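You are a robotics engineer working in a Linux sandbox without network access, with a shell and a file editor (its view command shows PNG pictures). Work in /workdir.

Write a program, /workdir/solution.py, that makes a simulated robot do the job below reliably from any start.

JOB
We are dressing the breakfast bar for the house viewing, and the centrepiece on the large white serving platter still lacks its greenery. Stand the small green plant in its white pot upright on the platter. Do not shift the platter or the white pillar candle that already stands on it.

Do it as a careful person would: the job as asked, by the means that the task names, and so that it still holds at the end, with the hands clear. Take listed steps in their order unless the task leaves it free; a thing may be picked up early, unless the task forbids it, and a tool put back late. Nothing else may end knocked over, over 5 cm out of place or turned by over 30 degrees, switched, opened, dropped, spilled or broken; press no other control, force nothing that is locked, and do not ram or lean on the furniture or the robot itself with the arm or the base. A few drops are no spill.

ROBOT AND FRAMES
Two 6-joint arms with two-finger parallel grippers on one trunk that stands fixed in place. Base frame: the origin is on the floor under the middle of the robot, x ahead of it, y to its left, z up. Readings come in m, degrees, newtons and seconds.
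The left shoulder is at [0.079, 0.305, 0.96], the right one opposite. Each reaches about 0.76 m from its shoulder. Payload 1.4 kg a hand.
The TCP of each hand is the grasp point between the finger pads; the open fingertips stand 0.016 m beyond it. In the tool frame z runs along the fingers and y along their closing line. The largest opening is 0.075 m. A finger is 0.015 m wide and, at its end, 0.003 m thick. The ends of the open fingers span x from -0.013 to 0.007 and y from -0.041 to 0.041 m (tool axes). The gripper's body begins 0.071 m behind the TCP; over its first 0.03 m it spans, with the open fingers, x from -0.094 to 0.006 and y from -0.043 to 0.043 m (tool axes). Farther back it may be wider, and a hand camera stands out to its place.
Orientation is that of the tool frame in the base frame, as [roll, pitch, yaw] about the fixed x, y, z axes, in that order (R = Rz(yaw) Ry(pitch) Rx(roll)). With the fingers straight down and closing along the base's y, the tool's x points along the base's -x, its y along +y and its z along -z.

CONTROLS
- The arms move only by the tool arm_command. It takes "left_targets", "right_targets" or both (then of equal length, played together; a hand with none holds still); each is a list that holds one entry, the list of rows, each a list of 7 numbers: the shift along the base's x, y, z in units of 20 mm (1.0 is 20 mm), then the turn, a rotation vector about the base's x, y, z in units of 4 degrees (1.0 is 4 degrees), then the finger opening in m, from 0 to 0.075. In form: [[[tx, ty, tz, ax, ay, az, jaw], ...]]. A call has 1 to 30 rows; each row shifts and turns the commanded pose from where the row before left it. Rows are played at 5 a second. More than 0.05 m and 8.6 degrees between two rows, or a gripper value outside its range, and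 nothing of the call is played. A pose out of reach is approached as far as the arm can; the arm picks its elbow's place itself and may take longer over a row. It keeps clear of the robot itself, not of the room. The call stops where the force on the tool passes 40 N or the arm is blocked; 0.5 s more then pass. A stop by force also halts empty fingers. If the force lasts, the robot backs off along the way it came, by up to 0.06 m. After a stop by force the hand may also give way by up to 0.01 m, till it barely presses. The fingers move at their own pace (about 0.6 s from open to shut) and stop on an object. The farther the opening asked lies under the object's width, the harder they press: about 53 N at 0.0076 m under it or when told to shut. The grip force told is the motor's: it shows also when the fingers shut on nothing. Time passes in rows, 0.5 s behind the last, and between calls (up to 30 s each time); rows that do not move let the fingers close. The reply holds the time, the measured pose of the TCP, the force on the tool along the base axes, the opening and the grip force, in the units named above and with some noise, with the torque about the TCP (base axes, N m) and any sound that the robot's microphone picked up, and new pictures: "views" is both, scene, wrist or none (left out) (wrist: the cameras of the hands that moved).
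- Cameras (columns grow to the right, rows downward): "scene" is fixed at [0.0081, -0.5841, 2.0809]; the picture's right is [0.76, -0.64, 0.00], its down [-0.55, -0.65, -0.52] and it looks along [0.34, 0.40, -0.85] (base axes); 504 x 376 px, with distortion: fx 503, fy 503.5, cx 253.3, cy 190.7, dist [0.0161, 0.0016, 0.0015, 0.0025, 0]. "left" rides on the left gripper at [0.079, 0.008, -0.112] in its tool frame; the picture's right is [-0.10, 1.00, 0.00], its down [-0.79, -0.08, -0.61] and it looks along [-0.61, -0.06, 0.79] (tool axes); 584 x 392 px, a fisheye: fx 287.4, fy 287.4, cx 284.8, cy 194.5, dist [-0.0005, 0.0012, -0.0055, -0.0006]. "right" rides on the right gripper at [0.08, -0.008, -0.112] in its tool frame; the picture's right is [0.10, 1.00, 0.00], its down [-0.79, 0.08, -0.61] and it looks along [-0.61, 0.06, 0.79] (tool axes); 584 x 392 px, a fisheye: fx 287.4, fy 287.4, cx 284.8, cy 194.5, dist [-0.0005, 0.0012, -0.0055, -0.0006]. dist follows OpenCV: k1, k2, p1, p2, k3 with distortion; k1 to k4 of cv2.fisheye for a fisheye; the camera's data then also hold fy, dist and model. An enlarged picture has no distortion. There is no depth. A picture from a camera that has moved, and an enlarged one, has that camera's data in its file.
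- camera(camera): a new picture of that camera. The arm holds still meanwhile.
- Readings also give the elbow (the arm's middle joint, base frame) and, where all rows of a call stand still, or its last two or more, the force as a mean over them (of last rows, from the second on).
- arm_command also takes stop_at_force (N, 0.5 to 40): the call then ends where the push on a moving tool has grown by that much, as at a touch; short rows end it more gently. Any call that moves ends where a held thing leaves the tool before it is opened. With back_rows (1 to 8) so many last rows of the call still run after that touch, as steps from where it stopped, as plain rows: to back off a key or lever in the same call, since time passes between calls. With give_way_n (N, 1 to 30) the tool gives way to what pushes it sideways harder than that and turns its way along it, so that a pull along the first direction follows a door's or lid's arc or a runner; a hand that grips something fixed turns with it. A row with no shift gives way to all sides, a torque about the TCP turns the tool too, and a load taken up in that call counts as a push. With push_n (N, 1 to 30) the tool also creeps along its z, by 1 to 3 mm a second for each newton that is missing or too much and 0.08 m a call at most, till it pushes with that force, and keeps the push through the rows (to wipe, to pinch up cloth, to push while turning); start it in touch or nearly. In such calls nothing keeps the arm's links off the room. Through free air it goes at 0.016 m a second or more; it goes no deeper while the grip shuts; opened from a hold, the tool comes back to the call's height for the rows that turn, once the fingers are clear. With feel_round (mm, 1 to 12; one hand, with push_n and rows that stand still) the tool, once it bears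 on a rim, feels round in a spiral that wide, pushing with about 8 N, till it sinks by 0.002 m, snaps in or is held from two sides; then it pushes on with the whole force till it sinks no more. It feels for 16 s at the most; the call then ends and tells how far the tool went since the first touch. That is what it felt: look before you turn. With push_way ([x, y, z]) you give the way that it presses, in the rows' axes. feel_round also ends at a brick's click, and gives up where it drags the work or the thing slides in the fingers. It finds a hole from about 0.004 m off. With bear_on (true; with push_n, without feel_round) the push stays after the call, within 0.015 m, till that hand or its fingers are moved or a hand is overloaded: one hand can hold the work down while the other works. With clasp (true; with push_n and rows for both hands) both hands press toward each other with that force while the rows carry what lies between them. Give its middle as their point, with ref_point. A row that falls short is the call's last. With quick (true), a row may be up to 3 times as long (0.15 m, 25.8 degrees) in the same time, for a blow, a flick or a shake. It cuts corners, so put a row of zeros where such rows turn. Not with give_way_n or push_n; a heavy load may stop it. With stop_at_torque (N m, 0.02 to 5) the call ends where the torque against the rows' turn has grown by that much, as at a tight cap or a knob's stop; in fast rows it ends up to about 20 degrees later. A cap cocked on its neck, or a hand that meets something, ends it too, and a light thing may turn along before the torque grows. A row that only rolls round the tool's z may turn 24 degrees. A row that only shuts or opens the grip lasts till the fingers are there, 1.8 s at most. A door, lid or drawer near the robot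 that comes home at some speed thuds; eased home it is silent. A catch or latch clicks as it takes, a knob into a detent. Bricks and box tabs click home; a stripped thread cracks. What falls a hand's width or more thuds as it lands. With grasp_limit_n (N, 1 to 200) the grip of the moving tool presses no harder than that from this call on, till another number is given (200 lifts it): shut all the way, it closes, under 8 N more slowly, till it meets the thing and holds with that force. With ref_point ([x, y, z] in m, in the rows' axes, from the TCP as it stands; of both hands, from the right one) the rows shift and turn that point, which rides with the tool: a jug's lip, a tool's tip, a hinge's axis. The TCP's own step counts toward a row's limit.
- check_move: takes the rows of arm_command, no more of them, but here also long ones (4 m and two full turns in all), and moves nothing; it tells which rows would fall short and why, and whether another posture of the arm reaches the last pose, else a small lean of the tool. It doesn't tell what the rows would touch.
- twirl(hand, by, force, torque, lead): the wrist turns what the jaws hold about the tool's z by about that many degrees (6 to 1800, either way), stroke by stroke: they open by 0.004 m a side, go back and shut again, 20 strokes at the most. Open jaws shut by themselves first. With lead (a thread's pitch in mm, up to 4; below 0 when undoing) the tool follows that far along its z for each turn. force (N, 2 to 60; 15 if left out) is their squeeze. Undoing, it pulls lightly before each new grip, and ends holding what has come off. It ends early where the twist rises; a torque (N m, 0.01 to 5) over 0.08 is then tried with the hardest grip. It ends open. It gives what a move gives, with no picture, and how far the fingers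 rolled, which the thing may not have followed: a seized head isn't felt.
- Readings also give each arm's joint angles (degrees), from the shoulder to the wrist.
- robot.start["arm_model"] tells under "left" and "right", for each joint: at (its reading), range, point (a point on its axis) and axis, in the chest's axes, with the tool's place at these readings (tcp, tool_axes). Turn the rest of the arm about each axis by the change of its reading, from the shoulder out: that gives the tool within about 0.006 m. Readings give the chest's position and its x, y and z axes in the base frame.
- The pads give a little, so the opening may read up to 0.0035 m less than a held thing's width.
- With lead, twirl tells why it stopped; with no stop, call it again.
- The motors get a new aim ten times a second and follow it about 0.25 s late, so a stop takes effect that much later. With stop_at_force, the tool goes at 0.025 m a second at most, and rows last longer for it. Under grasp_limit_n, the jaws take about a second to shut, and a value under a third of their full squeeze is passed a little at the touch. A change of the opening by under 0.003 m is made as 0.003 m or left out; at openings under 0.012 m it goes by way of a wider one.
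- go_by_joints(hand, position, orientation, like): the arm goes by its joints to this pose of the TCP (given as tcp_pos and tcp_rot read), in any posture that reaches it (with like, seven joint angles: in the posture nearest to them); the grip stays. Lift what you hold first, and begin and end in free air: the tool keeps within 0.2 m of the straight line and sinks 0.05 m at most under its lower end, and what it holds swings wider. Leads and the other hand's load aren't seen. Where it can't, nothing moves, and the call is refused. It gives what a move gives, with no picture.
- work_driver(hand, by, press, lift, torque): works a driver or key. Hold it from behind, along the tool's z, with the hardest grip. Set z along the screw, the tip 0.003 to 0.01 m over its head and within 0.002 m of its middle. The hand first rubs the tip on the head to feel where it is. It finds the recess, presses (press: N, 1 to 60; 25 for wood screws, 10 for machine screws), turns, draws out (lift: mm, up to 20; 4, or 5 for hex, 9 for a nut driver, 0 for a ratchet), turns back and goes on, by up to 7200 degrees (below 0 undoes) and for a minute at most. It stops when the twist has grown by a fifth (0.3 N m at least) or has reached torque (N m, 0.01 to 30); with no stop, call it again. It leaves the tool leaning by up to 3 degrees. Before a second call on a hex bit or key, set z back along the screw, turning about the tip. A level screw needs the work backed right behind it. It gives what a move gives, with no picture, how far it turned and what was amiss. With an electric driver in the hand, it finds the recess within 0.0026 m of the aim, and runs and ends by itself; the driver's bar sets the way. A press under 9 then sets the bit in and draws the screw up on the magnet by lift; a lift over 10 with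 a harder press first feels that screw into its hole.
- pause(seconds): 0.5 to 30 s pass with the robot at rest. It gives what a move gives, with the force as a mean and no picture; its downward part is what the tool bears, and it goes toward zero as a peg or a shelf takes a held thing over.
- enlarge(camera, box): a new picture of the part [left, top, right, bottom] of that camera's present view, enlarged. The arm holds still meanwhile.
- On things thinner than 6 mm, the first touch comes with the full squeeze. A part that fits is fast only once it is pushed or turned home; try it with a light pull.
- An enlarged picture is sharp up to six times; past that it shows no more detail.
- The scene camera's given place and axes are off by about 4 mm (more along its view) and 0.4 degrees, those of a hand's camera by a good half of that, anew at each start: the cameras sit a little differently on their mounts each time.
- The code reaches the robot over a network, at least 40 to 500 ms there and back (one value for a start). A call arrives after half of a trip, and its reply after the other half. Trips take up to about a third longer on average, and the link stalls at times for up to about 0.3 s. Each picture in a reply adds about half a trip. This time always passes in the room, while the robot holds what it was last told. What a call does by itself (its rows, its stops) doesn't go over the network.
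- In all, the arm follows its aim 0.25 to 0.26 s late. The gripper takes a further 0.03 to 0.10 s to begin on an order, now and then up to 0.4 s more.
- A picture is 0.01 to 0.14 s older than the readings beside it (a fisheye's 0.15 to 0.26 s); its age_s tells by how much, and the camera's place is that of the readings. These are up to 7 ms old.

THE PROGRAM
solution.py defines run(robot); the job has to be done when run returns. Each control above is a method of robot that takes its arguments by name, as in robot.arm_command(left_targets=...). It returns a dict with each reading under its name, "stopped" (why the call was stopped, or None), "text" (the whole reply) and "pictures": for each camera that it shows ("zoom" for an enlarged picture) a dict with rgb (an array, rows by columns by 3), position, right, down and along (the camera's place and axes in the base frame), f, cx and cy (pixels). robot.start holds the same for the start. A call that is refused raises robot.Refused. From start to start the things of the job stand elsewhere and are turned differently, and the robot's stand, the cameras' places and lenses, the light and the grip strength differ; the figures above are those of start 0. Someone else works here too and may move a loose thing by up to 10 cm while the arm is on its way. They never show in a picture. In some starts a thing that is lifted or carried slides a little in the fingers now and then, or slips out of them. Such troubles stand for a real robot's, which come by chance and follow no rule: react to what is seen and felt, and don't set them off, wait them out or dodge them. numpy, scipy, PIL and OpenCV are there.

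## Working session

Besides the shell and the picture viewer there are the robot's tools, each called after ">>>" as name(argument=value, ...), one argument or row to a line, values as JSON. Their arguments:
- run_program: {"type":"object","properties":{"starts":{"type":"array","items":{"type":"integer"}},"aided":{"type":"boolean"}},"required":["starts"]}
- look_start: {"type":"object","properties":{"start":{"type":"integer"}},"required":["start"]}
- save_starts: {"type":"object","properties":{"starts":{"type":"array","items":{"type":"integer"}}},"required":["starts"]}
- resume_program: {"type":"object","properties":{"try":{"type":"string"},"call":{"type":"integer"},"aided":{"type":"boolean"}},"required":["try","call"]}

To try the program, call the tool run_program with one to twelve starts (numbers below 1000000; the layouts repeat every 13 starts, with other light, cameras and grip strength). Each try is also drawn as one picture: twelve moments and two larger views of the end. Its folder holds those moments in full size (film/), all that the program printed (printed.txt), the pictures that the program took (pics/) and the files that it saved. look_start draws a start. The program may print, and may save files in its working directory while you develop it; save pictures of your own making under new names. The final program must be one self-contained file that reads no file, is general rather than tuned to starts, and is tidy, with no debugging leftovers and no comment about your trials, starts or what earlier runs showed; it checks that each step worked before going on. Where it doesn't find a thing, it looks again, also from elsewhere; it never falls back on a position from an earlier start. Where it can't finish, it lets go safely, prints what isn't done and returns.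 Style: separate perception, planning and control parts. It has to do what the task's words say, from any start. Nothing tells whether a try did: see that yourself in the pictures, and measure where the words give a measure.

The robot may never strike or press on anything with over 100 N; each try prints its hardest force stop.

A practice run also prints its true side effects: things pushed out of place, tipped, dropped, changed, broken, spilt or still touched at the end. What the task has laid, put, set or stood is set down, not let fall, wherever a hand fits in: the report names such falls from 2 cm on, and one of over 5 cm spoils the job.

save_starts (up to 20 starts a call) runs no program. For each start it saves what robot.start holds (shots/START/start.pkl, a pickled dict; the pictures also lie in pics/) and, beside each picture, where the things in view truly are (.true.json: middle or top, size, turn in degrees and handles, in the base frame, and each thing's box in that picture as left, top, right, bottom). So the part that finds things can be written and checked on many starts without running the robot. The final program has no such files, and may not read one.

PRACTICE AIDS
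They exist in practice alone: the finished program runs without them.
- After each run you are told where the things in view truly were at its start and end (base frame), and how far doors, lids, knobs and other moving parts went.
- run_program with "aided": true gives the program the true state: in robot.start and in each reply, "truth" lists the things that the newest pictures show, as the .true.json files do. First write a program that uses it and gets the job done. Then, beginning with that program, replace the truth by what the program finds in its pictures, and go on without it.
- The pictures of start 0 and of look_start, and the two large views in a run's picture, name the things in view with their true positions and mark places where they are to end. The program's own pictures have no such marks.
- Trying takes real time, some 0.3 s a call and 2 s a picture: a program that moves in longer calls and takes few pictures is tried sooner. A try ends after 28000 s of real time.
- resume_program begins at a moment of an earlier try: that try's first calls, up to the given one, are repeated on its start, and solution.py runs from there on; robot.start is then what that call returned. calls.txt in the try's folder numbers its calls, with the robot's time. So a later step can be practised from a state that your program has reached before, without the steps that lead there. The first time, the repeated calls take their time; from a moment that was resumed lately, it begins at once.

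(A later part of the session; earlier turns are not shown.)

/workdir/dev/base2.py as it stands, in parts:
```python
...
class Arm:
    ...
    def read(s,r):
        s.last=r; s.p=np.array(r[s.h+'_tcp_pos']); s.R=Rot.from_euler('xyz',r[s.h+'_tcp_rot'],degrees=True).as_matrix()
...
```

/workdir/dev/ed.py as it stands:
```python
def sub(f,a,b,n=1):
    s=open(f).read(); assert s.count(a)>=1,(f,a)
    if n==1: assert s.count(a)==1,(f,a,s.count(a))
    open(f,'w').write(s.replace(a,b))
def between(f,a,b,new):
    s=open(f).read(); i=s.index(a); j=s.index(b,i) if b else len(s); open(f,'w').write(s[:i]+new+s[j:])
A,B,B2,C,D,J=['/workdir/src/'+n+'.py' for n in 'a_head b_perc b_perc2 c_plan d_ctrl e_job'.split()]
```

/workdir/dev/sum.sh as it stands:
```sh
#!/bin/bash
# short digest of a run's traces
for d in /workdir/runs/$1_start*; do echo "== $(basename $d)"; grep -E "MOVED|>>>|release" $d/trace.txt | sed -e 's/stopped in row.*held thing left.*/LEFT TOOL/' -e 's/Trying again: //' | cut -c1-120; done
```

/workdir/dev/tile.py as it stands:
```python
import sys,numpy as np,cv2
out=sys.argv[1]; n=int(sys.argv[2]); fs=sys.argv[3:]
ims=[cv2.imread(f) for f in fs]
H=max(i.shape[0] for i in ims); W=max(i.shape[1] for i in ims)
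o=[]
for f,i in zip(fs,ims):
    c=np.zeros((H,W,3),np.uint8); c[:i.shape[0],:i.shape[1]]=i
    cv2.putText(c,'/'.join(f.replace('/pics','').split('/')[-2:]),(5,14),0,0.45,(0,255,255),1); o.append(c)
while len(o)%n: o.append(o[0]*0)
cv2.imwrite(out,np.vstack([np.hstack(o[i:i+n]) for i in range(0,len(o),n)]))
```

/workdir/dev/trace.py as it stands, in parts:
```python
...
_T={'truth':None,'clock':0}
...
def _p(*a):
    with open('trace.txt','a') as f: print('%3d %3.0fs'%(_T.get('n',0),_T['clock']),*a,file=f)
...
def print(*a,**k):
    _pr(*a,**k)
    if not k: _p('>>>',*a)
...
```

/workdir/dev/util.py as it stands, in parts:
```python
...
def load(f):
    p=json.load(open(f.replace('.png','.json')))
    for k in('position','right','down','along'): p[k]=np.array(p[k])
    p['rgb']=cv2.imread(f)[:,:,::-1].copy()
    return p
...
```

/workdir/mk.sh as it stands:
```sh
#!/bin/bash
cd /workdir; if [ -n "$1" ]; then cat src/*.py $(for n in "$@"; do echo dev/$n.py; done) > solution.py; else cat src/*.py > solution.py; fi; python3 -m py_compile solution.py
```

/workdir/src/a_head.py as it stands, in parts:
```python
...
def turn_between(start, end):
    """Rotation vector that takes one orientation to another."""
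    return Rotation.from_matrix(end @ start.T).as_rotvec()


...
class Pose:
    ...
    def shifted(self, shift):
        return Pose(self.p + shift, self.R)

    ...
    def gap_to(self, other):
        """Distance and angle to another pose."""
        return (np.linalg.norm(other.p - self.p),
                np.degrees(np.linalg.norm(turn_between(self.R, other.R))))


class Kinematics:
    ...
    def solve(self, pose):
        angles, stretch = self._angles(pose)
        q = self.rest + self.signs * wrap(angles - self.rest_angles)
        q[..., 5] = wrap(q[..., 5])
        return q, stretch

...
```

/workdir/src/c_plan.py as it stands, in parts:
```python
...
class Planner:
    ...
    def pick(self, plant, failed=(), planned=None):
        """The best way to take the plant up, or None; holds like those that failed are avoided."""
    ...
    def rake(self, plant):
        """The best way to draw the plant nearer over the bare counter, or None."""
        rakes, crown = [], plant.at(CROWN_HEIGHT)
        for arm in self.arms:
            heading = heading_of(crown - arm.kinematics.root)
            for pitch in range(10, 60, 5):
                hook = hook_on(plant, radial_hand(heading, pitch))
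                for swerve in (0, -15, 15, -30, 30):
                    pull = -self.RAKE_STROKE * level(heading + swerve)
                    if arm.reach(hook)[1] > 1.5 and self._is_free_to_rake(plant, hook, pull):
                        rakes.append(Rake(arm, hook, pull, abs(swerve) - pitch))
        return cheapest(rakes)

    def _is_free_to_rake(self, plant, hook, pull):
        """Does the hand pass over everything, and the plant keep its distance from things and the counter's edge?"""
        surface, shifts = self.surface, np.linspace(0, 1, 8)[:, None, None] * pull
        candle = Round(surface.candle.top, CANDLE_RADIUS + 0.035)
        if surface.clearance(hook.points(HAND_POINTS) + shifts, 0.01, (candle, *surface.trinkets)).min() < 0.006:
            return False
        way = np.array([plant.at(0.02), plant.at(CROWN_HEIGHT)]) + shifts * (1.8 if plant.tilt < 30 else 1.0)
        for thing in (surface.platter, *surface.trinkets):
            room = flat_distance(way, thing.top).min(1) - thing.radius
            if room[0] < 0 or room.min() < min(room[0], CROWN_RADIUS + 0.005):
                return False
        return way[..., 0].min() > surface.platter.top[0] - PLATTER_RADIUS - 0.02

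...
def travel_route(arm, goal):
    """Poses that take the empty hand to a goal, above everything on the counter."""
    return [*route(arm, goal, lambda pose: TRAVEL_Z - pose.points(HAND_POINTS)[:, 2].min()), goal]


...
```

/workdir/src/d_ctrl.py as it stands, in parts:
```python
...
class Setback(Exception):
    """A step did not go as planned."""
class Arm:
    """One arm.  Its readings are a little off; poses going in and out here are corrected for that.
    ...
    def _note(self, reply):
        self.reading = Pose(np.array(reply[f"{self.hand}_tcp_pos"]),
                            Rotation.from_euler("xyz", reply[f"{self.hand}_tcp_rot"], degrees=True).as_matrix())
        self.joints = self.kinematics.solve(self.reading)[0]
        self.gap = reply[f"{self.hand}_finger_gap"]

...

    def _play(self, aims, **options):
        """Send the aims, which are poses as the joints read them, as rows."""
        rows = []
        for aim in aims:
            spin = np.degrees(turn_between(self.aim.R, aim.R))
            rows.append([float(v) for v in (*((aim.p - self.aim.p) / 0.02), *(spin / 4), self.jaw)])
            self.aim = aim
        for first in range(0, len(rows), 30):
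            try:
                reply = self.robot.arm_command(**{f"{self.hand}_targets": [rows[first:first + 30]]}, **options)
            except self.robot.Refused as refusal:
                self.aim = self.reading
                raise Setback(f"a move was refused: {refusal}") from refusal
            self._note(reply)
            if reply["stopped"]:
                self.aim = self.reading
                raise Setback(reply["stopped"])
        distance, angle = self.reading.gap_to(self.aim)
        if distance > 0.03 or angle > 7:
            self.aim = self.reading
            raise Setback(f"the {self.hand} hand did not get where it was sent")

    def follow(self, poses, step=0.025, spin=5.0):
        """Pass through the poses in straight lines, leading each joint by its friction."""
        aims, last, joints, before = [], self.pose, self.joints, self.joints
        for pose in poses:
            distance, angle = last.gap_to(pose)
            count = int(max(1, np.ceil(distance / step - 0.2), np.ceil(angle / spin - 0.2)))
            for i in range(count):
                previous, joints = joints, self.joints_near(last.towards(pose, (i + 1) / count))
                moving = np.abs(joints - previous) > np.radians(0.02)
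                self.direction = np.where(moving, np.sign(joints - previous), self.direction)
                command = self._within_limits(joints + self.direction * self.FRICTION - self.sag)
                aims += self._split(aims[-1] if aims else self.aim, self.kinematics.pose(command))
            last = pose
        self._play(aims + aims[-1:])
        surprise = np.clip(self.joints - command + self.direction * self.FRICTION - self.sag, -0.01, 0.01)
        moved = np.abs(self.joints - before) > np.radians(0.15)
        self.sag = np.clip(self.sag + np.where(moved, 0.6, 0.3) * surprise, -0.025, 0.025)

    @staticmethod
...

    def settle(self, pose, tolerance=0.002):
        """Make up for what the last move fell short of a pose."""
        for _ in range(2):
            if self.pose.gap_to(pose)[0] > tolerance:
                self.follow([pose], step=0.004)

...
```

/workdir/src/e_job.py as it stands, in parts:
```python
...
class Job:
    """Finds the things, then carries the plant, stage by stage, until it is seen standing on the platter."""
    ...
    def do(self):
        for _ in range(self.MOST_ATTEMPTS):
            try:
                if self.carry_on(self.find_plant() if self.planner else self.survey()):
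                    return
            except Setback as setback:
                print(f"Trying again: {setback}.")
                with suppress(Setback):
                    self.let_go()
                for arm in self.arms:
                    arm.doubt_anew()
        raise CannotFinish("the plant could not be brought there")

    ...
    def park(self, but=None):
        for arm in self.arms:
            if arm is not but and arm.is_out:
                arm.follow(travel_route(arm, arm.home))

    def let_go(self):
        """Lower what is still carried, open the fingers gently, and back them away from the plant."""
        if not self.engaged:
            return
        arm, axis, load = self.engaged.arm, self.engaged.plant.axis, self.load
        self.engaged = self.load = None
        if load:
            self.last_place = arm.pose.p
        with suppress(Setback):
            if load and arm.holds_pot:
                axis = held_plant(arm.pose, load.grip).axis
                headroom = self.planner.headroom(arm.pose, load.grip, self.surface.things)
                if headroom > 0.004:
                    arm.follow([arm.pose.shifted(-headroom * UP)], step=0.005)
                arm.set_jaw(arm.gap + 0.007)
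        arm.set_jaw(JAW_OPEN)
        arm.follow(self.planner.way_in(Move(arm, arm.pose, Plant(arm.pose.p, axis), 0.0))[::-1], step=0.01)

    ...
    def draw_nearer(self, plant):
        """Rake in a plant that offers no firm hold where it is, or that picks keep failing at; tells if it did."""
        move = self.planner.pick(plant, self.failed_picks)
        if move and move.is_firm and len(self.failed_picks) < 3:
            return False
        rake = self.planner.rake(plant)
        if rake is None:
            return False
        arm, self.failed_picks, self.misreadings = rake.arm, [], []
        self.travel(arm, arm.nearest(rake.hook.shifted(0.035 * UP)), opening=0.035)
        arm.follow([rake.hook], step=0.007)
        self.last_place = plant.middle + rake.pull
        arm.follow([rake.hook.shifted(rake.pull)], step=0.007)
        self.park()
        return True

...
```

```bash
cd /workdir && ls shots/0 shots/0/pics; for n in 0 2 9; do python3 - $n <<'E'
import json,glob,sys
for f in glob.glob(f'/workdir/shots/{sys.argv[1]}/pics/*scene.true.json')+glob.glob(f'/workdir/shots/{sys.argv[1]}/*scene.true.json'):
    d=json.load(open(f)); d=d if isinstance(d,list) else d.get('things',d)
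    for t in d: print(sys.argv[1],{k:v for k,v in t.items() if k in('name','centre','size','top')})
E
done
```

```text
shots/0:
pics
start.pkl

shots/0/pics:
000_left.json
000_left.png
000_left.true.json
000_right.json
000_right.png
000_right.true.json
000_scene.json
000_scene.png
000_scene.true.json
0 {'name': 'small pot plant', 'centre': [0.641, 0.074, 0.955], 'size': [0.102, 0.092, 0.11]}
0 {'name': 'serving platter', 'centre': [0.57, -0.17, 0.912], 'size': [0.27, 0.27, 0.024]}
0 {'name': 'pillar candle', 'centre': [0.57, -0.218, 0.964], 'size': [0.068, 0.068, 0.119]}
0 {'name': 'coaster', 'centre': [0.66, 0.31, 0.903], 'size': [0.1, 0.1, 0.006]}
0 {'name': 'tealight', 'centre': [0.66, 0.19, 0.908], 'size': [0.038, 0.038, 0.017]}
0 {'name': 'teaspoon', 'centre': [0.715, 0.46, 0.907], 'size': [0.14, 0.029, 0.014]}
0 {'name': 'bar cupboard right door', 'centre': [0.388, 0.194, 0.492]}
2 {'name': 'small pot plant', 'centre': [0.42, 0.138, 0.955], 'size': [0.102, 0.092, 0.11]}
2 {'name': 'serving platter', 'centre': [0.52, -0.12, 0.912], 'size': [0.27, 0.27, 0.024]}
2 {'name': 'pillar candle', 'centre': [0.52, -0.168, 0.964], 'size': [0.068, 0.068, 0.119]}
2 {'name': 'tealight', 'centre': [0.61, 0.24, 0.908], 'size': [0.038, 0.038, 0.017]}
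2 {'name': 'coaster', 'centre': [0.61, 0.36, 0.903], 'size': [0.1, 0.1, 0.006]}
2 {'name': 'teaspoon', 'centre': [0.665, 0.51, 0.907], 'size': [0.14, 0.029, 0.014]}
9 {'name': 'small pot plant', 'centre': [0.472, 0.019, 0.955], 'size': [0.102, 0.092, 0.11]}
9 {'name': 'serving platter', 'centre': [0.57, -0.27, 0.912], 'size': [0.27, 0.27, 0.024]}
9 {'name': 'pillar candle', 'centre': [0.57, -0.318, 0.964], 'size': [0.068, 0.068, 0.119]}
9 {'name': 'coaster', 'centre': [0.66, 0.21, 0.903], 'size': [0.1, 0.1, 0.006]}
9 {'name': 'teaspoon', 'centre': [0.715, 0.36, 0.907], 'size': [0.14, 0.029, 0.014]}
9 {'name': 'bar cupboard left door', 'centre': [0.388, 0.544, 0.492]}
```

View /workdir/start0/pics/000_scene.png

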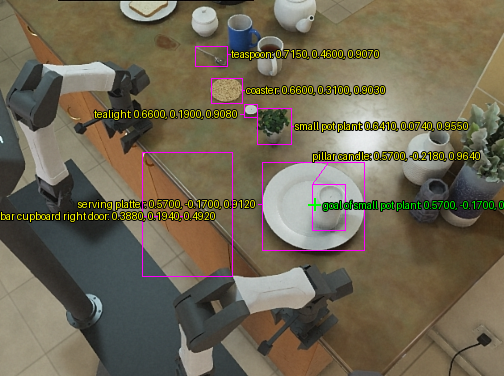

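```bash
cd /workdir/dev && python3 - <<'E'
from ed import *
sub(C,'for swerve in (0, -15, 15, -30, 30):','for swerve in range(-45, 46, 15):')
sub(C,'if room[0] < 0 or room.min()','if room[0] < -0.02 or room.min()')
E
cat > forcerake.py <<'E'

_dn=Job.draw_nearer
_F={'n':0}
_rh=radial_hand
def _force(j,plant):
    _F['n']+=1
    if _F['n']<=2:
        j.failed_picks=[j.planner.pick(plant)]*3 if j.planner.pick(plant) else []
        cap=(15,25,55)[int(abs(j.cameras.robot.start['left_force'][0]*10+j.cameras.robot.start['right_force'][1]*10))%3]
        _G['radial_hand']=lambda h,p:_rh(h,p if p>80 else min(p,cap))
    try: return _dn(j,plant)
    finally:
        _G['radial_hand']=_rh
        if _F['n']<=2: j.failed_picks=[]
Job.draw_nearer=_force
E
cd .. && ./mk.sh trace forcerake && echo ok
```

```text
ok
```

>>> run_program(
  starts=[156,157,169,170,182],
  aided=true,
)

```text
start 156: the program ran to its end; ended at 213 s after 95 calls; force stops 0; side effects: none; picture: runs/028_start156/film.png
truly, at the start (base frame, m): small pot plant middle [0.641, 0.074, 0.955], turned 164.0 degrees; serving platter middle [0.57, -0.17, 0.912], turned -90.0 degrees; pillar candle middle [0.57, -0.218, 0.964], turned -90.0 degrees; coaster middle [0.66, 0.31, 0.903], turned -90.0 degrees; tealight middle [0.66, 0.19, 0.908], turned -90.0 degrees; teaspoon middle [0.715, 0.46, 0.907], turned -82.0 degrees; bar cupboard right door middle [0.388, 0.194, 0.492], turned to 0.0 degrees (shut 0.0, open 92.0)
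truly, at the end (base frame, m): small pot plant middle [0.555, -0.123, 0.96], turned 159.0 degrees; serving platter middle [0.57, -0.17, 0.912], turned -90.0 degrees; pillar candle middle [0.57, -0.218, 0.964], turned -90.0 degrees
truly, parts that move: bar cupboard right door turns from 0 (shut) to 92 (open) degrees: 0 at the start, 0 to 0 on the way, 0 at the end
Trying again: the left hand did not get where it was sent.
Trying again: the left hand did not get where it was sent.
Trying again: the left hand did not get where it was sent.
Trying again: the left hand did not get where it was sent.
Trying again: the left hand did not get where it was sent.
Done: the plant stands on the platter.

start 157: the program ran to its end; ended at 164 s after 71 calls; force stops 0; side effects: none; picture: runs/028_start157/film.png
truly, at the start (base frame, m): small pot plant middle [0.669, 0.183, 0.955], turned -171.0 degrees; serving platter middle [0.57, -0.07, 0.912], turned -90.0 degrees; pillar candle middle [0.57, -0.118, 0.964], turned -90.0 degrees; coaster middle [0.66, 0.41, 0.903], turned -90.0 degrees; tealight middle [0.66, 0.29, 0.908], turned -90.0 degrees; bar cupboard right door middle [0.388, 0.294, 0.492], turned to 0.0 degrees (shut 0.0, open 92.0)
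truly, at the end (base frame, m): small pot plant middle [0.551, -0.014, 0.96], turned 64.0 degrees; serving platter middle [0.57, -0.07, 0.912], turned -90.0 degrees; pillar candle middle [0.57, -0.118, 0.964], turned -90.0 degrees
truly, parts that move: bar cupboard right door turns from 0 (shut) to 92 (open) degrees: 0 at the start, 0 to 0 on the way, 0 at the end
Done: the plant stands on the platter.

start 169: the program ran to its end; ended at 155 s after 68 calls; force stops 0; side effects: none; picture: runs/028_start169/film.png
truly, at the start (base frame, m): small pot plant middle [0.641, 0.074, 0.955], turned 164.0 degrees; serving platter middle [0.57, -0.17, 0.912], turned -90.0 degrees; pillar candle middle [0.57, -0.218, 0.964], turned -90.0 degrees; coaster middle [0.66, 0.31, 0.903], turned -90.0 degrees; tealight middle [0.66, 0.19, 0.908], turned -90.0 degrees; teaspoon middle [0.715, 0.46, 0.907], turned -82.0 degrees; bar cupboard right door middle [0.388, 0.194, 0.492], turned to 0.0 degrees (shut 0.0, open 92.0)
truly, at the end (base frame, m): small pot plant middle [0.549, -0.121, 0.96], turned 115.0 degrees; serving platter middle [0.57, -0.17, 0.912], turned -90.0 degrees; pillar candle middle [0.57, -0.218, 0.964], turned -90.0 degrees
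truly, parts that move: bar cupboard right door turns from 0 (shut) to 92 (open) degrees: 0 at the start, 0 to 0 on the way, 0 at the end
Done: the plant stands on the platter.

start 170: the program ran to its end; ended at 167 s after 73 calls; force stops 0; side effects: none; picture: runs/028_start170/film.png
truly, at the start (base frame, m): small pot plant middle [0.669, 0.183, 0.955], turned -171.0 degrees; serving platter middle [0.57, -0.07, 0.912], turned -90.0 degrees; pillar candle middle [0.57, -0.118, 0.964], turned -90.0 degrees; coaster middle [0.66, 0.41, 0.903], turned -90.0 degrees; tealight middle [0.66, 0.29, 0.908], turned -90.0 degrees; bar cupboard right door middle [0.388, 0.294, 0.492], turned to 0.0 degrees (shut 0.0, open 92.0)
truly, at the end (base frame, m): small pot plant middle [0.56, -0.023, 0.96], turned -51.0 degrees; serving platter middle [0.57, -0.07, 0.912], turned -90.0 degrees; pillar candle middle [0.57, -0.118, 0.964], turned -90.0 degrees
truly, parts that move: bar cupboard right door turns from 0 (shut) to 92 (open) degrees: 0 at the start, 0 to 0 on the way, 0 at the end
Done: the plant stands on the platter.

start 182: the program ran to its end; ended at 249 s after 107 calls; force stops 0; side effects: none; picture: runs/028_start182/film.png
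truly, at the start (base frame, m): small pot plant middle [0.641, 0.074, 0.955], turned 164.0 degrees; serving platter middle [0.57, -0.17, 0.912], turned -90.0 degrees; pillar candle middle [0.57, -0.218, 0.964], turned -90.0 degrees; coaster middle [0.66, 0.31, 0.903], turned -90.0 degrees; tealight middle [0.66, 0.19, 0.908], turned -90.0 degrees; teaspoon middle [0.715, 0.46, 0.907], turned -82.0 degrees; bar cupboard right door middle [0.388, 0.194, 0.492], turned to 0.0 degrees (shut 0.0, open 92.0)
truly, at the end (base frame, m): small pot plant middle [0.552, -0.121, 0.96], turned 108.0 degrees; serving platter middle [0.57, -0.17, 0.912], turned -90.0 degrees; pillar candle middle [0.57, -0.218, 0.964], turned -90.0 degrees
truly, parts that move: bar cupboard right door turns from 0 (shut) to 92 (open) degrees: 0 at the start, 0 to 0 on the way, 0 at the end
Trying again: the left hand did not get where it was sent.
Trying again: the left hand did not get where it was sent.
Trying again: the left hand did not get where it was sent.
Trying again: the left hand did not get where it was sent.
Done: the plant stands on the platter.
```

```bash
cd /workdir && for d in runs/028_start*; do echo "== $d"; grep -E "rake|>>>|MOVED|n32|release" $d/trace.txt | cut -c1-150; done; sed -n 5,30p runs/028_start156/calls.txt | cut -c1-200
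```

```text
== runs/028_start156
  6   6s sight_plant 0.55 0.98 n32 (638 80) tilt 0/-27 | true 649 72 z0 yaw 164 tilt 0
  7   6s rake l pitch 35 hook [664.   69.8 997.9] pull [-79.4  30.3   0. ](638 80) tilt 0/-27
 10  30s >>> Trying again: the left hand did not get where it was sent.
 12  30s sight_plant 0.47 0.98 n32 (637 81) tilt 0/-36 | true 647 73 z0 yaw 164 tilt 0
 12  30s rake l pitch 35 hook [662.4  71.2 997.9] pull [-79.5  30.2   0. ](637 81) tilt 0/-36
 14  37s >>> Trying again: the left hand did not get where it was sent.
 16  37s sight_plant 0.55 0.84 n32 (636 81) tilt 0/45 | true 648 72 z1 yaw 160 tilt 4
 18  48s >>> Trying again: the left hand did not get where it was sent.
 20  48s sight_plant 0.87 0.86 n32 (571 74) tilt 74/-173 | true 578 72 z-22 yaw 124 tilt 68
 20  48s rake l pitch 55 hook [561.3  58.9 973.1] pull [-76.6  36.9   0. ](571 74) tilt 74/-173
 23  61s >>> Trying again: the left hand did not get where it was sent.
 25  61s sight_plant 0.87 0.93 n32 (580 68) tilt 75/-159 | true 585 69 z-21 yaw 131 tilt 67
 26  69s >>> Trying again: the left hand did not get where it was sent.
 28  69s sight_plant 0.39 0.78 n32 (559 93) tilt 74/-163 | true 583 73 z-22 yaw 132 tilt 68
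 32  82s sight_plant 0.90 0.90 n32 (577 77) tilt 70/-167 | true 583 73 z-22 yaw 132 tilt 68
 53 122s release  | true 431 8 z1 yaw 175 tilt 7 lag -0.1 F [0. 1. 3.]
 58 130s sight_plant 0.51 0.60 n32 (426 24) tilt 0/-45 | true 436 12 z0 yaw 173 tilt 0
 83 182s release  | true 568 -128 z7 yaw 154 tilt 6 lag 2.2 F [-4. -2. -0.]
 95 212s >>> Done: the plant stands on the platter.
== runs/028_start157
  6   6s sight_plant 0.52 0.98 n32 (686 174) tilt 0/-21 | true 677 184 z0 yaw -171 tilt 0
  7   6s rake l pitch 30 hook [713.2 168.9 997.7] pull [-83.3  16.7   0. ](686 174) tilt 0/-21
 15  45s sight_plant 0.91 0.99 n32 (653 242) tilt 78/133 | true 639 247 z-19 yaw -127 tilt 79
 15  45s rake l pitch 50 hook [654.2 264.3 968.3] pull [-84.8   5.1   0. ](653 242) tilt 78/133
 23  75s sight_plant 0.91 0.96 n32 (576 246) tilt 77/140 | true 563 252 z-19 yaw -122 tilt 78
 59 131s release  | true 549 -27 z8 yaw 48 tilt 9 lag 5.1 F [ 9. -2.  3.]
 71 163s >>> Done: the plant stands on the platter.
== runs/028_start169
  6   6s sight_plant 0.52 0.95 n32 (647 71) tilt 0/83 | true 649 72 z0 yaw 164 tilt 0
  7   6s rake l pitch 30 hook [673.1  60.4 997.7] pull [-79.2  30.9   0. ](647 71) tilt 0/83
 15  45s sight_plant 0.60 0.90 n32 (581 94) tilt 0/44 | true 582 95 z0 yaw 165 tilt 0
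 15  45s rake l pitch 45 hook [612.9  80.8 992.5] pull [-79.   31.3   0. ](581 94) tilt 0/44
 23  76s sight_plant 0.66 0.93 n32 (494 121) tilt 0/53 | true 495 123 z0 yaw 160 tilt 0
 56 126s release  | true 554 -126 z6 yaw 121 tilt 4 lag 0.4 F [0. 0. 0.]
 68 154s >>> Done: the plant stands on the platter.
== runs/028_start170
  6   6s sight_plant 0.53 0.95 n32 (671 186) tilt 0/-79 | true 677 184 z0 yaw -171 tilt 0
  7   6s rake l pitch 25 hook [698.  180.9 997.5] pull [-83.6  15.6   0. ](671 186) tilt 0/-79
 15  40s sight_plant 0.88 0.91 n32 (610 203) tilt 74/169 | true 612 197 z-24 yaw -122 tilt 72
 15  40s rake l pitch 25 hook [592.9 206.8 980.5] pull [-83.7  14.6   0. ](610 203) tilt 74/169
 23  69s sight_plant 0.91 0.90 n32 (530 218) tilt 73/168 | true 532 211 z-24 yaw -124 tilt 72
 23  69s rake l pitch 55 hook [516.9 221.4 979.5] pull [-83.8  14.4   0. ](530 218) tilt 73/168
 31  94s sight_plant 0.90 0.90 n32 (457 237) tilt 73/169 | true 459 231 z-24 yaw -122 tilt 72
 62 138s release  | true 555 -20 z7 yaw -54 tilt 5 lag -13.1 F [ 8. -2. -1.]
 73 167s >>> Done: the plant stands on the platter.
== runs/028_start182
  6   6s sight_plant 0.52 0.93 n32 (641 64) tilt 0/97 | true 649 72 z0 yaw 164 tilt 0
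  7   6s rake l pitch 15 hook [ 650.1   60.4 1005.2] pull [-78.7  32.    0. ](641 64) tilt 0/97
 10  32s >>> Trying again: the left hand did not get where it was sent.
 14  47s >>> Trying again: the left hand did not get where it was sent.
 16  47s sight_plant 0.53 0.93 n32 (641 64) tilt 0/109 | true 648 72 z0 yaw 164 tilt 0
 16  47s rake l pitch 15 hook [ 649.9   60.5 1005.2] pull [-78.7  32.    0. ](641 64) tilt 0/109
 20  67s >>> Trying again: the left hand did not get where it was sent.
 26  82s sight_plant 0.53 0.95 n32 (641 64) tilt 0/102 | true 648 72 z0 yaw 164 tilt 0
 37 106s >>> Trying again: the left hand did not get where it was sent.
 39 106s sight_plant 0.53 0.92 n32 (641 64) tilt 0/107 | true 648 72 z0 yaw 164 tilt 0
 63 148s release  | true 504 33 z3 yaw 159 tilt 8 lag 2.1 F [-1.  0.  0.]
 68 156s sight_plant 0.66 0.89 n32 (490 35) tilt 0/102 | true 494 42 z0 yaw 140 tilt 0
 95 216s release  | true 555 -129 z12 yaw 107 tilt 3 lag -1.3 F [ 0. -0.  1.]
107 247s >>> Done: the plant stands on the platter.
5 7.2 s camera
6 7.5 s enlarge
7 8.7 s camera
8 21.5 s arm_command
9 27.6 s arm_command
10 29.6 s arm_command
11 29.8 s camera
12 30.2 s enlarge
13 34.7 s arm_command
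14 36.6 s arm_command
15 36.8 s camera
16 37.1 s enlarge
17 45.0 s arm_command
18 47.7 s arm_command
19 47.9 s camera
20 48.1 s enlarge
21 56.3 s arm_command
22 59.4 s arm_command
23 61.2 s arm_command
24 61.5 s camera
25 61.7 s enlarge
26 68.8 s arm_command
27 68.9 s camera
28 69.2 s enlarge
29 76.9 s arm_command
30 81.8 s arm_command
```

```bash
cd /workdir && cat >> dev/trace.py <<'E'
_pl0=Arm._play
def _play(a,aims,**k):
    try: _pl0(a,aims,**k)
    except Setback as e:
        r=_T['r']; h=a.hand
        _p('FAIL aim',aims[-1].p*1000,'q',np.degrees(a.kinematics.solve(aims[-1])[0]),'stretch %.1f'%(1000*a.kinematics.solve(aims[-1])[1]),'got',a.reading.p*1000,'q',np.array(r[h+'_joint angles']),'F',r[h+'_force'],'gap',np.round(a.reading.gap_to(aims[-1]),3).tolist(),'|',r['text'][:300].replace('\n',' '))
        raise
Arm._play=_play
E
./mk.sh trace forcerake
```

```text
(no output)
```

>>> run_program(
  starts=[156],
  aided=true,
)

```text
start 156: the program ran to its end; ended at 180 s after 83 calls; force stops 0; side effects: none; picture: runs/029_start156/film.png
truly, at the start (base frame, m): small pot plant middle [0.641, 0.074, 0.955], turned 164.0 degrees; serving platter middle [0.57, -0.17, 0.912], turned -90.0 degrees; pillar candle middle [0.57, -0.218, 0.964], turned -90.0 degrees; coaster middle [0.66, 0.31, 0.903], turned -90.0 degrees; tealight middle [0.66, 0.19, 0.908], turned -90.0 degrees; teaspoon middle [0.715, 0.46, 0.907], turned -82.0 degrees; bar cupboard right door middle [0.388, 0.194, 0.492], turned to 0.0 degrees (shut 0.0, open 92.0)
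truly, at the end (base frame, m): small pot plant middle [0.547, -0.119, 0.96], turned 122.0 degrees; serving platter middle [0.57, -0.17, 0.912], turned -90.0 degrees; pillar candle middle [0.57, -0.218, 0.964], turned -90.0 degrees
truly, parts that move: bar cupboard right door turns from 0 (shut) to 92 (open) degrees: 0 at the start, 0 to 0 on the way, 0 at the end
Trying again: the left hand did not get where it was sent.
Trying again: the left hand did not get where it was sent.
Done: the plant stands on the platter.
```

```bash
cd /workdir && grep -E "rake|FAIL" runs/029_start156/trace.txt | cut -c1-600
```

```text
  7   6s rake l pitch 35 hook [664.   69.9 997.9] pull [-79.4  30.3   0. ](638 80) tilt 0/-28
 10  28s FAIL aim [664.3  68.8 987.2] q [21.1 52.7 40.9 32.4 90.5  0.1] stretch 14.4 got [ 675.4   65.4 1018.7] q [20.9 51.2  0.  40.8 28.  90.1  0.3] F [-6.4, 2.6, -0.7] gap [0.034, 6.019] | clock: 27.8 left_tcp_pos: [0.6754, 0.0654, 1.0187] left_tcp_rot: [-179.7, 60.0, 159.6] left_force: [-6.4, 2.6, -0.7] left_ft_torque: [-0.07, -0.05, 0.03] left_finger_gap: 0.035 left_grasp_force: 0.0 left_joint angles: [20.9, 51.2, 0.0, 40.8, 28.0, 90.1, 0.3] left_elbow: [0.2712, 0.2199, 1.126] right
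 12  28s rake l pitch 35 hook [663.8  70.1 997.9] pull [-79.4  30.3   0. ](638 80) tilt 0/-20
 17  50s FAIL aim [207.9 469.1 997.9] q [-44.8  -0.2 101.   80.4  90.7 -17.8] stretch 142.3 got [197.1 470.2 965.5] q [-45.4   3.3   0.  106.1  77.1  92.8 -18.3] F [-1.9, -4.6, -2.2] gap [0.034, 5.728] | clock: 50.3 left_tcp_pos: [0.1971, 0.4702, 0.9655] left_tcp_rot: [179.4, -7.1, -153.0] left_force: [-1.9, -4.6, -2.2] left_ft_torque: [0.06, -0.04, 0.04] left_finger_gap: 0.035 left_grasp_force: 0.1 left_joint angles: [-45.4, 3.3, 0.0, 106.1, 77.1, 92.8, -18.3] left_elbow: [0.0848, 0.325, 1.2241] ri
```

```bash
cd /workdir/dev && python3 - <<'E'
from ed import *
between(D,'    def _play(self, aims','    def follow(self','''    def _play(self, aims, **options):
        """Send the aims, which are poses as the joints read them, as rows."""
        for first in range(0, len(aims), 30):
            part = aims[first:first + 30]
            rows = [[*map(float, (end.p - start.p) / 0.02), *map(float, np.degrees(turn_between(start.R, end.R)) / 4),
                     float(self.jaw)] for start, end in zip([self.aim, *part], part)]
            try:
                reply = self.robot.arm_command(**{f"{self.hand}_targets": [rows]}, **options)
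            except self.robot.Refused as refusal:
                raise Setback(f"a move was refused: {refusal}") from refusal
            self._note(reply)
            self.aim = self.reading if reply["stopped"] else part[-1]
            if reply["stopped"]:
                raise Setback(reply["stopped"])

''')
sub(D,'''        self._play(aims + aims[-1:])
''','''        self._play(aims + aims[-1:])
        distance, angle = self.reading.gap_to(self.aim)
        if distance > 0.03 or angle > 7:
            raise Setback(f"the {self.hand} hand did not get where it was sent")
''')
sub(D,'''    def settle(self, pose''','''    def return_home(self):
        """Nothing holds the hand up at home; if it is off its aim there, the aim is out of step and is set anew."""
        try:
            self.follow(travel_route(self, self.home))
        except Setback:
            self.aim = self.reading
            raise

    def settle(self, pose''')
sub(J,'''                arm.follow(travel_route(arm, arm.home))''','''                arm.return_home()''')
sub(J,'''                with suppress(Setback):
                    self.let_go()
                for arm''','''                self.withdraw()
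                for arm''')
sub(J,'''    def let_go(self):''','''    def withdraw(self):
        """After a setback: let go and clear the counter, as far as that can be done."""
        for step in (self.let_go, self.park):
            with suppress(Setback):
                step()

    def let_go(self):''')
sub(J,'''        with suppress(Setback):
            job.let_go()
            job.park()''','''        job.withdraw()''')
sub(J,'''        arm.follow([rake.hook], step=0.007)
        self.last_place = plant.middle + rake.pull
        arm.follow([rake.hook.shifted(rake.pull)], step=0.007)
''','''        self.last_place = plant.middle + rake.pull
        arm.follow([rake.hook, rake.hook.shifted(rake.pull)], step=0.007)
''')
s=open('trace.py').read()
s=s[:s.index('_pl0=Arm._play')]+'''_pl0=Arm.follow
def _play(a,*x,**k):
    try: _pl0(a,*x,**k)
    except Setback as e:
        r=_T['r']; h=a.hand
        _p('FAIL aim',a.aim.p*1000,'q',np.degrees(a.kinematics.solve(a.aim)[0]),'got',a.reading.p*1000,'q',np.degrees(a.joints),'F',r[h+'_force'],str(e)[:50])
        raise
Arm.follow=_play
'''
open('trace.py','w').write(s)
E
cd .. && ./mk.sh trace forcerake; sed -i 's/MOVED|>>>|release/MOVED|>>>|release|FAIL|rake/; s/cut -c1-120/cut -c1-170/' dev/sum.sh
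```

```text
(no output)
```

>>> run_program(
  starts=[156,182,183],
  aided=true,
)

```text
start 156: the program ran to its end; ended at 214 s after 82 calls; force stops 0; side effects: none; picture: runs/030_start156/film.png
truly, at the start (base frame, m): small pot plant middle [0.641, 0.074, 0.955], turned 164.0 degrees; serving platter middle [0.57, -0.17, 0.912], turned -90.0 degrees; pillar candle middle [0.57, -0.218, 0.964], turned -90.0 degrees; coaster middle [0.66, 0.31, 0.903], turned -90.0 degrees; tealight middle [0.66, 0.19, 0.908], turned -90.0 degrees; teaspoon middle [0.715, 0.46, 0.907], turned -82.0 degrees; bar cupboard right door middle [0.388, 0.194, 0.492], turned to 0.0 degrees (shut 0.0, open 92.0)
truly, at the end (base frame, m): small pot plant middle [0.556, -0.115, 0.96], turned 117.0 degrees; serving platter middle [0.57, -0.17, 0.912], turned -90.0 degrees; pillar candle middle [0.57, -0.218, 0.964], turned -90.0 degrees
truly, parts that move: bar cupboard right door turns from 0 (shut) to 92 (open) degrees: 0 at the start, 0 to 0 on the way, 0 at the end
Trying again: the plant is not where it was seen.
Done: the plant stands on the platter.

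start 182: the program ran to its end; ended at 265 s after 96 calls; force stops 0; side effects: none; picture: runs/030_start182/film.png
truly, at the start (base frame, m): small pot plant middle [0.641, 0.074, 0.955], turned 164.0 degrees; serving platter middle [0.57, -0.17, 0.912], turned -90.0 degrees; pillar candle middle [0.57, -0.218, 0.964], turned -90.0 degrees; coaster middle [0.66, 0.31, 0.903], turned -90.0 degrees; tealight middle [0.66, 0.19, 0.908], turned -90.0 degrees; teaspoon middle [0.715, 0.46, 0.907], turned -82.0 degrees; bar cupboard right door middle [0.388, 0.194, 0.492], turned to 0.0 degrees (shut 0.0, open 92.0)
truly, at the end (base frame, m): small pot plant middle [0.55, -0.126, 0.96], turned -161.0 degrees; serving platter middle [0.57, -0.17, 0.912], turned -90.0 degrees; pillar candle middle [0.57, -0.218, 0.964], turned -90.0 degrees
truly, parts that move: bar cupboard right door turns from 0 (shut) to 92 (open) degrees: 0 at the start, 0 to 0 on the way, 0 at the end
Trying again: the left hand did not get where it was sent.
Done: the plant stands on the platter.

start 183: the program ran to its end; ended at 259 s after 107 calls; force stops 0; side effects: none; picture: runs/030_start183/film.png
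truly, at the start (base frame, m): small pot plant middle [0.669, 0.183, 0.955], turned -171.0 degrees; serving platter middle [0.57, -0.07, 0.912], turned -90.0 degrees; pillar candle middle [0.57, -0.118, 0.964], turned -90.0 degrees; coaster middle [0.66, 0.41, 0.903], turned -90.0 degrees; tealight middle [0.66, 0.29, 0.908], turned -90.0 degrees; bar cupboard right door middle [0.388, 0.294, 0.492], turned to 0.0 degrees (shut 0.0, open 92.0)
truly, at the end (base frame, m): small pot plant middle [0.554, -0.02, 0.96], turned 81.0 degrees; serving platter middle [0.57, -0.07, 0.912], turned -90.0 degrees; pillar candle middle [0.57, -0.118, 0.964], turned -90.0 degrees
truly, parts that move: bar cupboard right door turns from 0 (shut) to 92 (open) degrees: 0 at the start, 0 to 0 on the way, 0 at the end
Done: the plant stands on the platter.
```

```bash
cd /workdir && for d in runs/030_start*; do echo "== $d"; grep -E "rake|>>>|MOVED|n32|release|FAIL" $d/trace.txt | cut -c1-170; done
```

```text
== runs/030_start156
  6   6s sight_plant 0.55 0.98 n32 (638 80) tilt 0/-28 | true 649 72 z0 yaw 164 tilt 0
  7   6s rake l pitch 35 hook [664.   69.9 997.9] pull [-79.4  30.3   0. ](638 80) tilt 0/-28
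 14  45s sight_plant 0.53 0.95 n32 (560 111) tilt 0/-36 | true 569 103 z0 yaw 158 tilt 0
 14  45s rake l pitch 50 hook [592.6  99.2 992.8] pull [-79.5  30.    0. ](560 111) tilt 0/-36
 21  75s sight_plant 0.50 0.92 n32 (473 147) tilt 0/-69 | true 481 138 z0 yaw 152 tilt 0
 25  89s >>> Trying again: the plant is not where it was seen.
 29 101s sight_plant 0.33 0.78 n32 (475 149) tilt 0/-25 | true 481 138 z0 yaw 152 tilt 0
 33 112s sight_plant 0.21 0.25 n32 (512 136) tilt 74/167 | true 481 138 z0 yaw 152 tilt 0
 40 138s sight_plant 0.64 0.94 n32 (469 149) tilt 0/40 | true 481 138 z0 yaw 152 tilt 0
 70 185s release  | true 563 -122 z9 yaw 120 tilt 5 lag 0.5 F [-1.  1.  1.]
 82 214s >>> Done: the plant stands on the platter.
== runs/030_start182
  6   6s sight_plant 0.52 0.95 n32 (641 64) tilt 0/98 | true 649 72 z0 yaw 164 tilt 0
  7   6s rake l pitch 15 hook [ 650.1   60.4 1005.2] pull [-78.7  32.    0. ](641 64) tilt 0/98
 14  48s sight_plant 0.74 0.91 n32 (597 62) tilt 75/161 | true 601 69 z-22 yaw 107 tilt 68
 14  48s rake l pitch 15 hook [580.   65.9 979.3] pull [-77.5  34.9   0. ](597 62) tilt 75/161
 21  81s sight_plant 0.80 0.94 n32 (527 94) tilt 74/162 | true 530 103 z-22 yaw 109 tilt 68
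 21  81s rake l pitch 55 hook [512.5  96.9 978.2] pull [-77.5  34.8   0. ](527 94) tilt 74/162
 24 100s FAIL aim [434.2 133.4 979.3] q [ 24.3   7.7 100.8  36.2  90.8   0.2] got [ 455.4  123.4 1003.8] q [24.5  7.2 98.9 31.9 90.9  0. ] F [5.6, -2.0, 5.4] the left han
 24 100s >>> Trying again: the left hand did not get where it was sent.
 28 111s sight_plant 0.72 0.94 n32 (473 127) tilt 74/-168 | true 476 138 z-22 yaw 135 tilt 68
 50 160s release  | true 438 78 z0 yaw -135 tilt 0 lag 4.3 F [ 2. -0.  2.]
 55 169s sight_plant 0.59 0.93 n32 (434 68) tilt 0/172 | true 438 78 z0 yaw -135 tilt 0
 84 232s release  | true 560 -124 z6 yaw -159 tilt 2 lag 1.0 F [-1. -0.  0.]
 96 264s >>> Done: the plant stands on the platter.
== runs/030_start183
  6   6s sight_plant 0.68 0.95 n32 (664 183) tilt 0/6 | true 677 184 z0 yaw -171 tilt 0
  7   6s rake l pitch 35 hook [691.1 177.7 997.9] pull [-83.4  16.2   0. ](664 183) tilt 0/6
 14  41s sight_plant 0.79 0.98 n32 (633 195) tilt 75/153 | true 641 195 z-24 yaw -141 tilt 72
 14  41s rake l pitch 50 hook [625.9 206.1 972. ] pull [-83.9  13.9   0. ](633 195) tilt 75/153
 21  70s sight_plant 0.76 0.89 n32 (568 196) tilt 74/112 | true 575 199 z-24 yaw 178 tilt 72
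 21  70s rake l pitch 55 hook [589.2 221.3 960.5] pull [-84.1  12.5   0. ](568 196) tilt 74/112
 28  96s sight_plant 0.75 0.86 n32 (486 208) tilt 74/105 | true 489 209 z-24 yaw 177 tilt 72
 28  96s rake l pitch 55 hook [511.9 234.6 960.8] pull [-66.8  52.6   0. ](486 208) tilt 74/105
 35 120s sight_plant 0.71 0.88 n32 (413 252) tilt 73/117 | true 417 253 z-24 yaw -175 tilt 72
 35 120s rake None(413 252) tilt 73/117
 60 166s release  | true 430 103 z2 yaw 79 tilt 1 lag -2.5 F [-0.  0.  0.]
 65 174s sight_plant 0.62 0.96 n32 (420 103) tilt 0/-76 | true 430 104 z0 yaw 78 tilt 0
 95 229s release  | true 556 -33 z7 yaw 73 tilt 5 lag -14.1 F [ 4.  5. -1.]
107 258s >>> Done: the plant stands on the platter.
```

```bash
cd /workdir && grep -E " pick " runs/030_start183/trace.txt | cut -c1-150 | head -8; grep -nE "^ 2[1-9]|^ 3[0-3]|^ 4[0-6]" runs/030_start156/trace.txt | cut -c1-160; ls runs/030_start156/ov*; cd dev; python3 tile.py t.png 3 $(ls ../runs/030_start156/ov025* | head -2) $(ls ../runs/030_start156/ov04[4-9]* | head -1)
```

```text
  7   6s pick l lean 49 h 41 s 4 hd -57 roll -10 slack 3 cost 15.8 (664 183) tilt 0/6
  7   6s pick l lean 49 h 41 s 4 hd -57 roll -10 slack 3 cost 15.8 (664 183) tilt 0/6
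  7   6s pick l lean 49 h 39 s 4 hd 37 roll 10 slack 4 cost 17.2 (664 183) tilt 0/6
 14  41s pick l lean 52 h 28 s 4 hd -8 roll 19 slack 7 cost 25.3 (633 195) tilt 75/153
 14  41s pick l lean 52 h 28 s 4 hd -8 roll 19 slack 7 cost 25.3 (633 195) tilt 75/153
 14  41s pick l lean 52 h 28 s 4 hd -8 roll 19 slack 7 cost 31.3 (633 195) tilt 75/153
 21  70s pick l lean 49 h 28 s 4 hd -54 roll 12 slack 28 cost 11.6 (568 196) tilt 74/112
 28  96s pick l lean 49 h 28 s 4 hd -75 roll 0 slack 32 cost 11.2 (486 208) tilt 74/105
15: 21  75s sight_plant 0.50 0.92 n32 (473 147) tilt 0/-69 | true 481 138 z0 yaw 152 tilt 0
16: 21  75s pick l lean 43 h 40 s 4 hd 48 roll -0 slack 27 cost 13.2 (473 147) tilt 0/-69
17: 21  75s pick l lean 43 h 40 s 4 hd 48 roll -0 slack 27 cost 13.2 (473 147) tilt 0/-69
18: 25  89s sight_plant 0.31 0.48 n1 (473 145) tilt 0/24 | true 481 138 z0 yaw 152 tilt 0
19: 25  89s >>> Trying again: the plant is not where it was seen.
20: 29 101s sight_plant 0.33 0.78 n32 (475 149) tilt 0/-25 | true 481 138 z0 yaw 152 tilt 0
21: 32 112s sight_platter 0.57 0.91 [ 556.5 -156.1]
22: 32 112s learn [-0.7 -0.3 -0.   3.5  1.   0.3] [0.  5.2]
23: 33 112s sight_plant 0.21 0.25 n32 (512 136) tilt 74/167 | true 481 138 z0 yaw 152 tilt 0
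26: 40 138s sight_plant 0.64 0.94 n32 (469 149) tilt 0/40 | true 481 138 z0 yaw 152 tilt 0
27: 40 138s pick r lean 43 h 40 s 4 hd -7 roll -5 slack 3 cost 13.0 (469 149) tilt 0/40
28: 40 138s pick r lean 43 h 40 s 4 hd -7 roll -5 slack 3 cost 13.0 (469 149) tilt 0/40
29: 44 151s sight_plant 0.38 0.94 n1 (468 151) tilt 0/50 | true 481 138 z0 yaw 152 tilt 0
30: 44 151s learn [ 0.6  0.   0.1  0.6 -0.6 -0.4] [-3.4  2.7]
31: 44 151s pick r lean 43 h 40 s 4 hd -7 roll -5 slack 2 cost 13.7 (468 151) tilt 0/50
32: 46 156s sight_crown [-9.9  0.4  0. ] w0.82 h0.81 | true 481 138 z0 yaw 152 tilt 0
runs/030_start156/ov025_01.png
runs/030_start156/ov032_02.png
runs/030_start156/ov033_03.png
runs/030_start156/ov033_04.png
runs/030_start156/ov033_05.png
runs/030_start156/ov038_06.png
runs/030_start156/ov040_07.png
runs/030_start156/ov040_08.png
runs/030_start156/ov044_09.png
runs/030_start156/ov058_10.png
runs/030_start156/ov063_11.png
runs/030_start156/ov066_12.png
runs/030_start156/ov076_13.png
```

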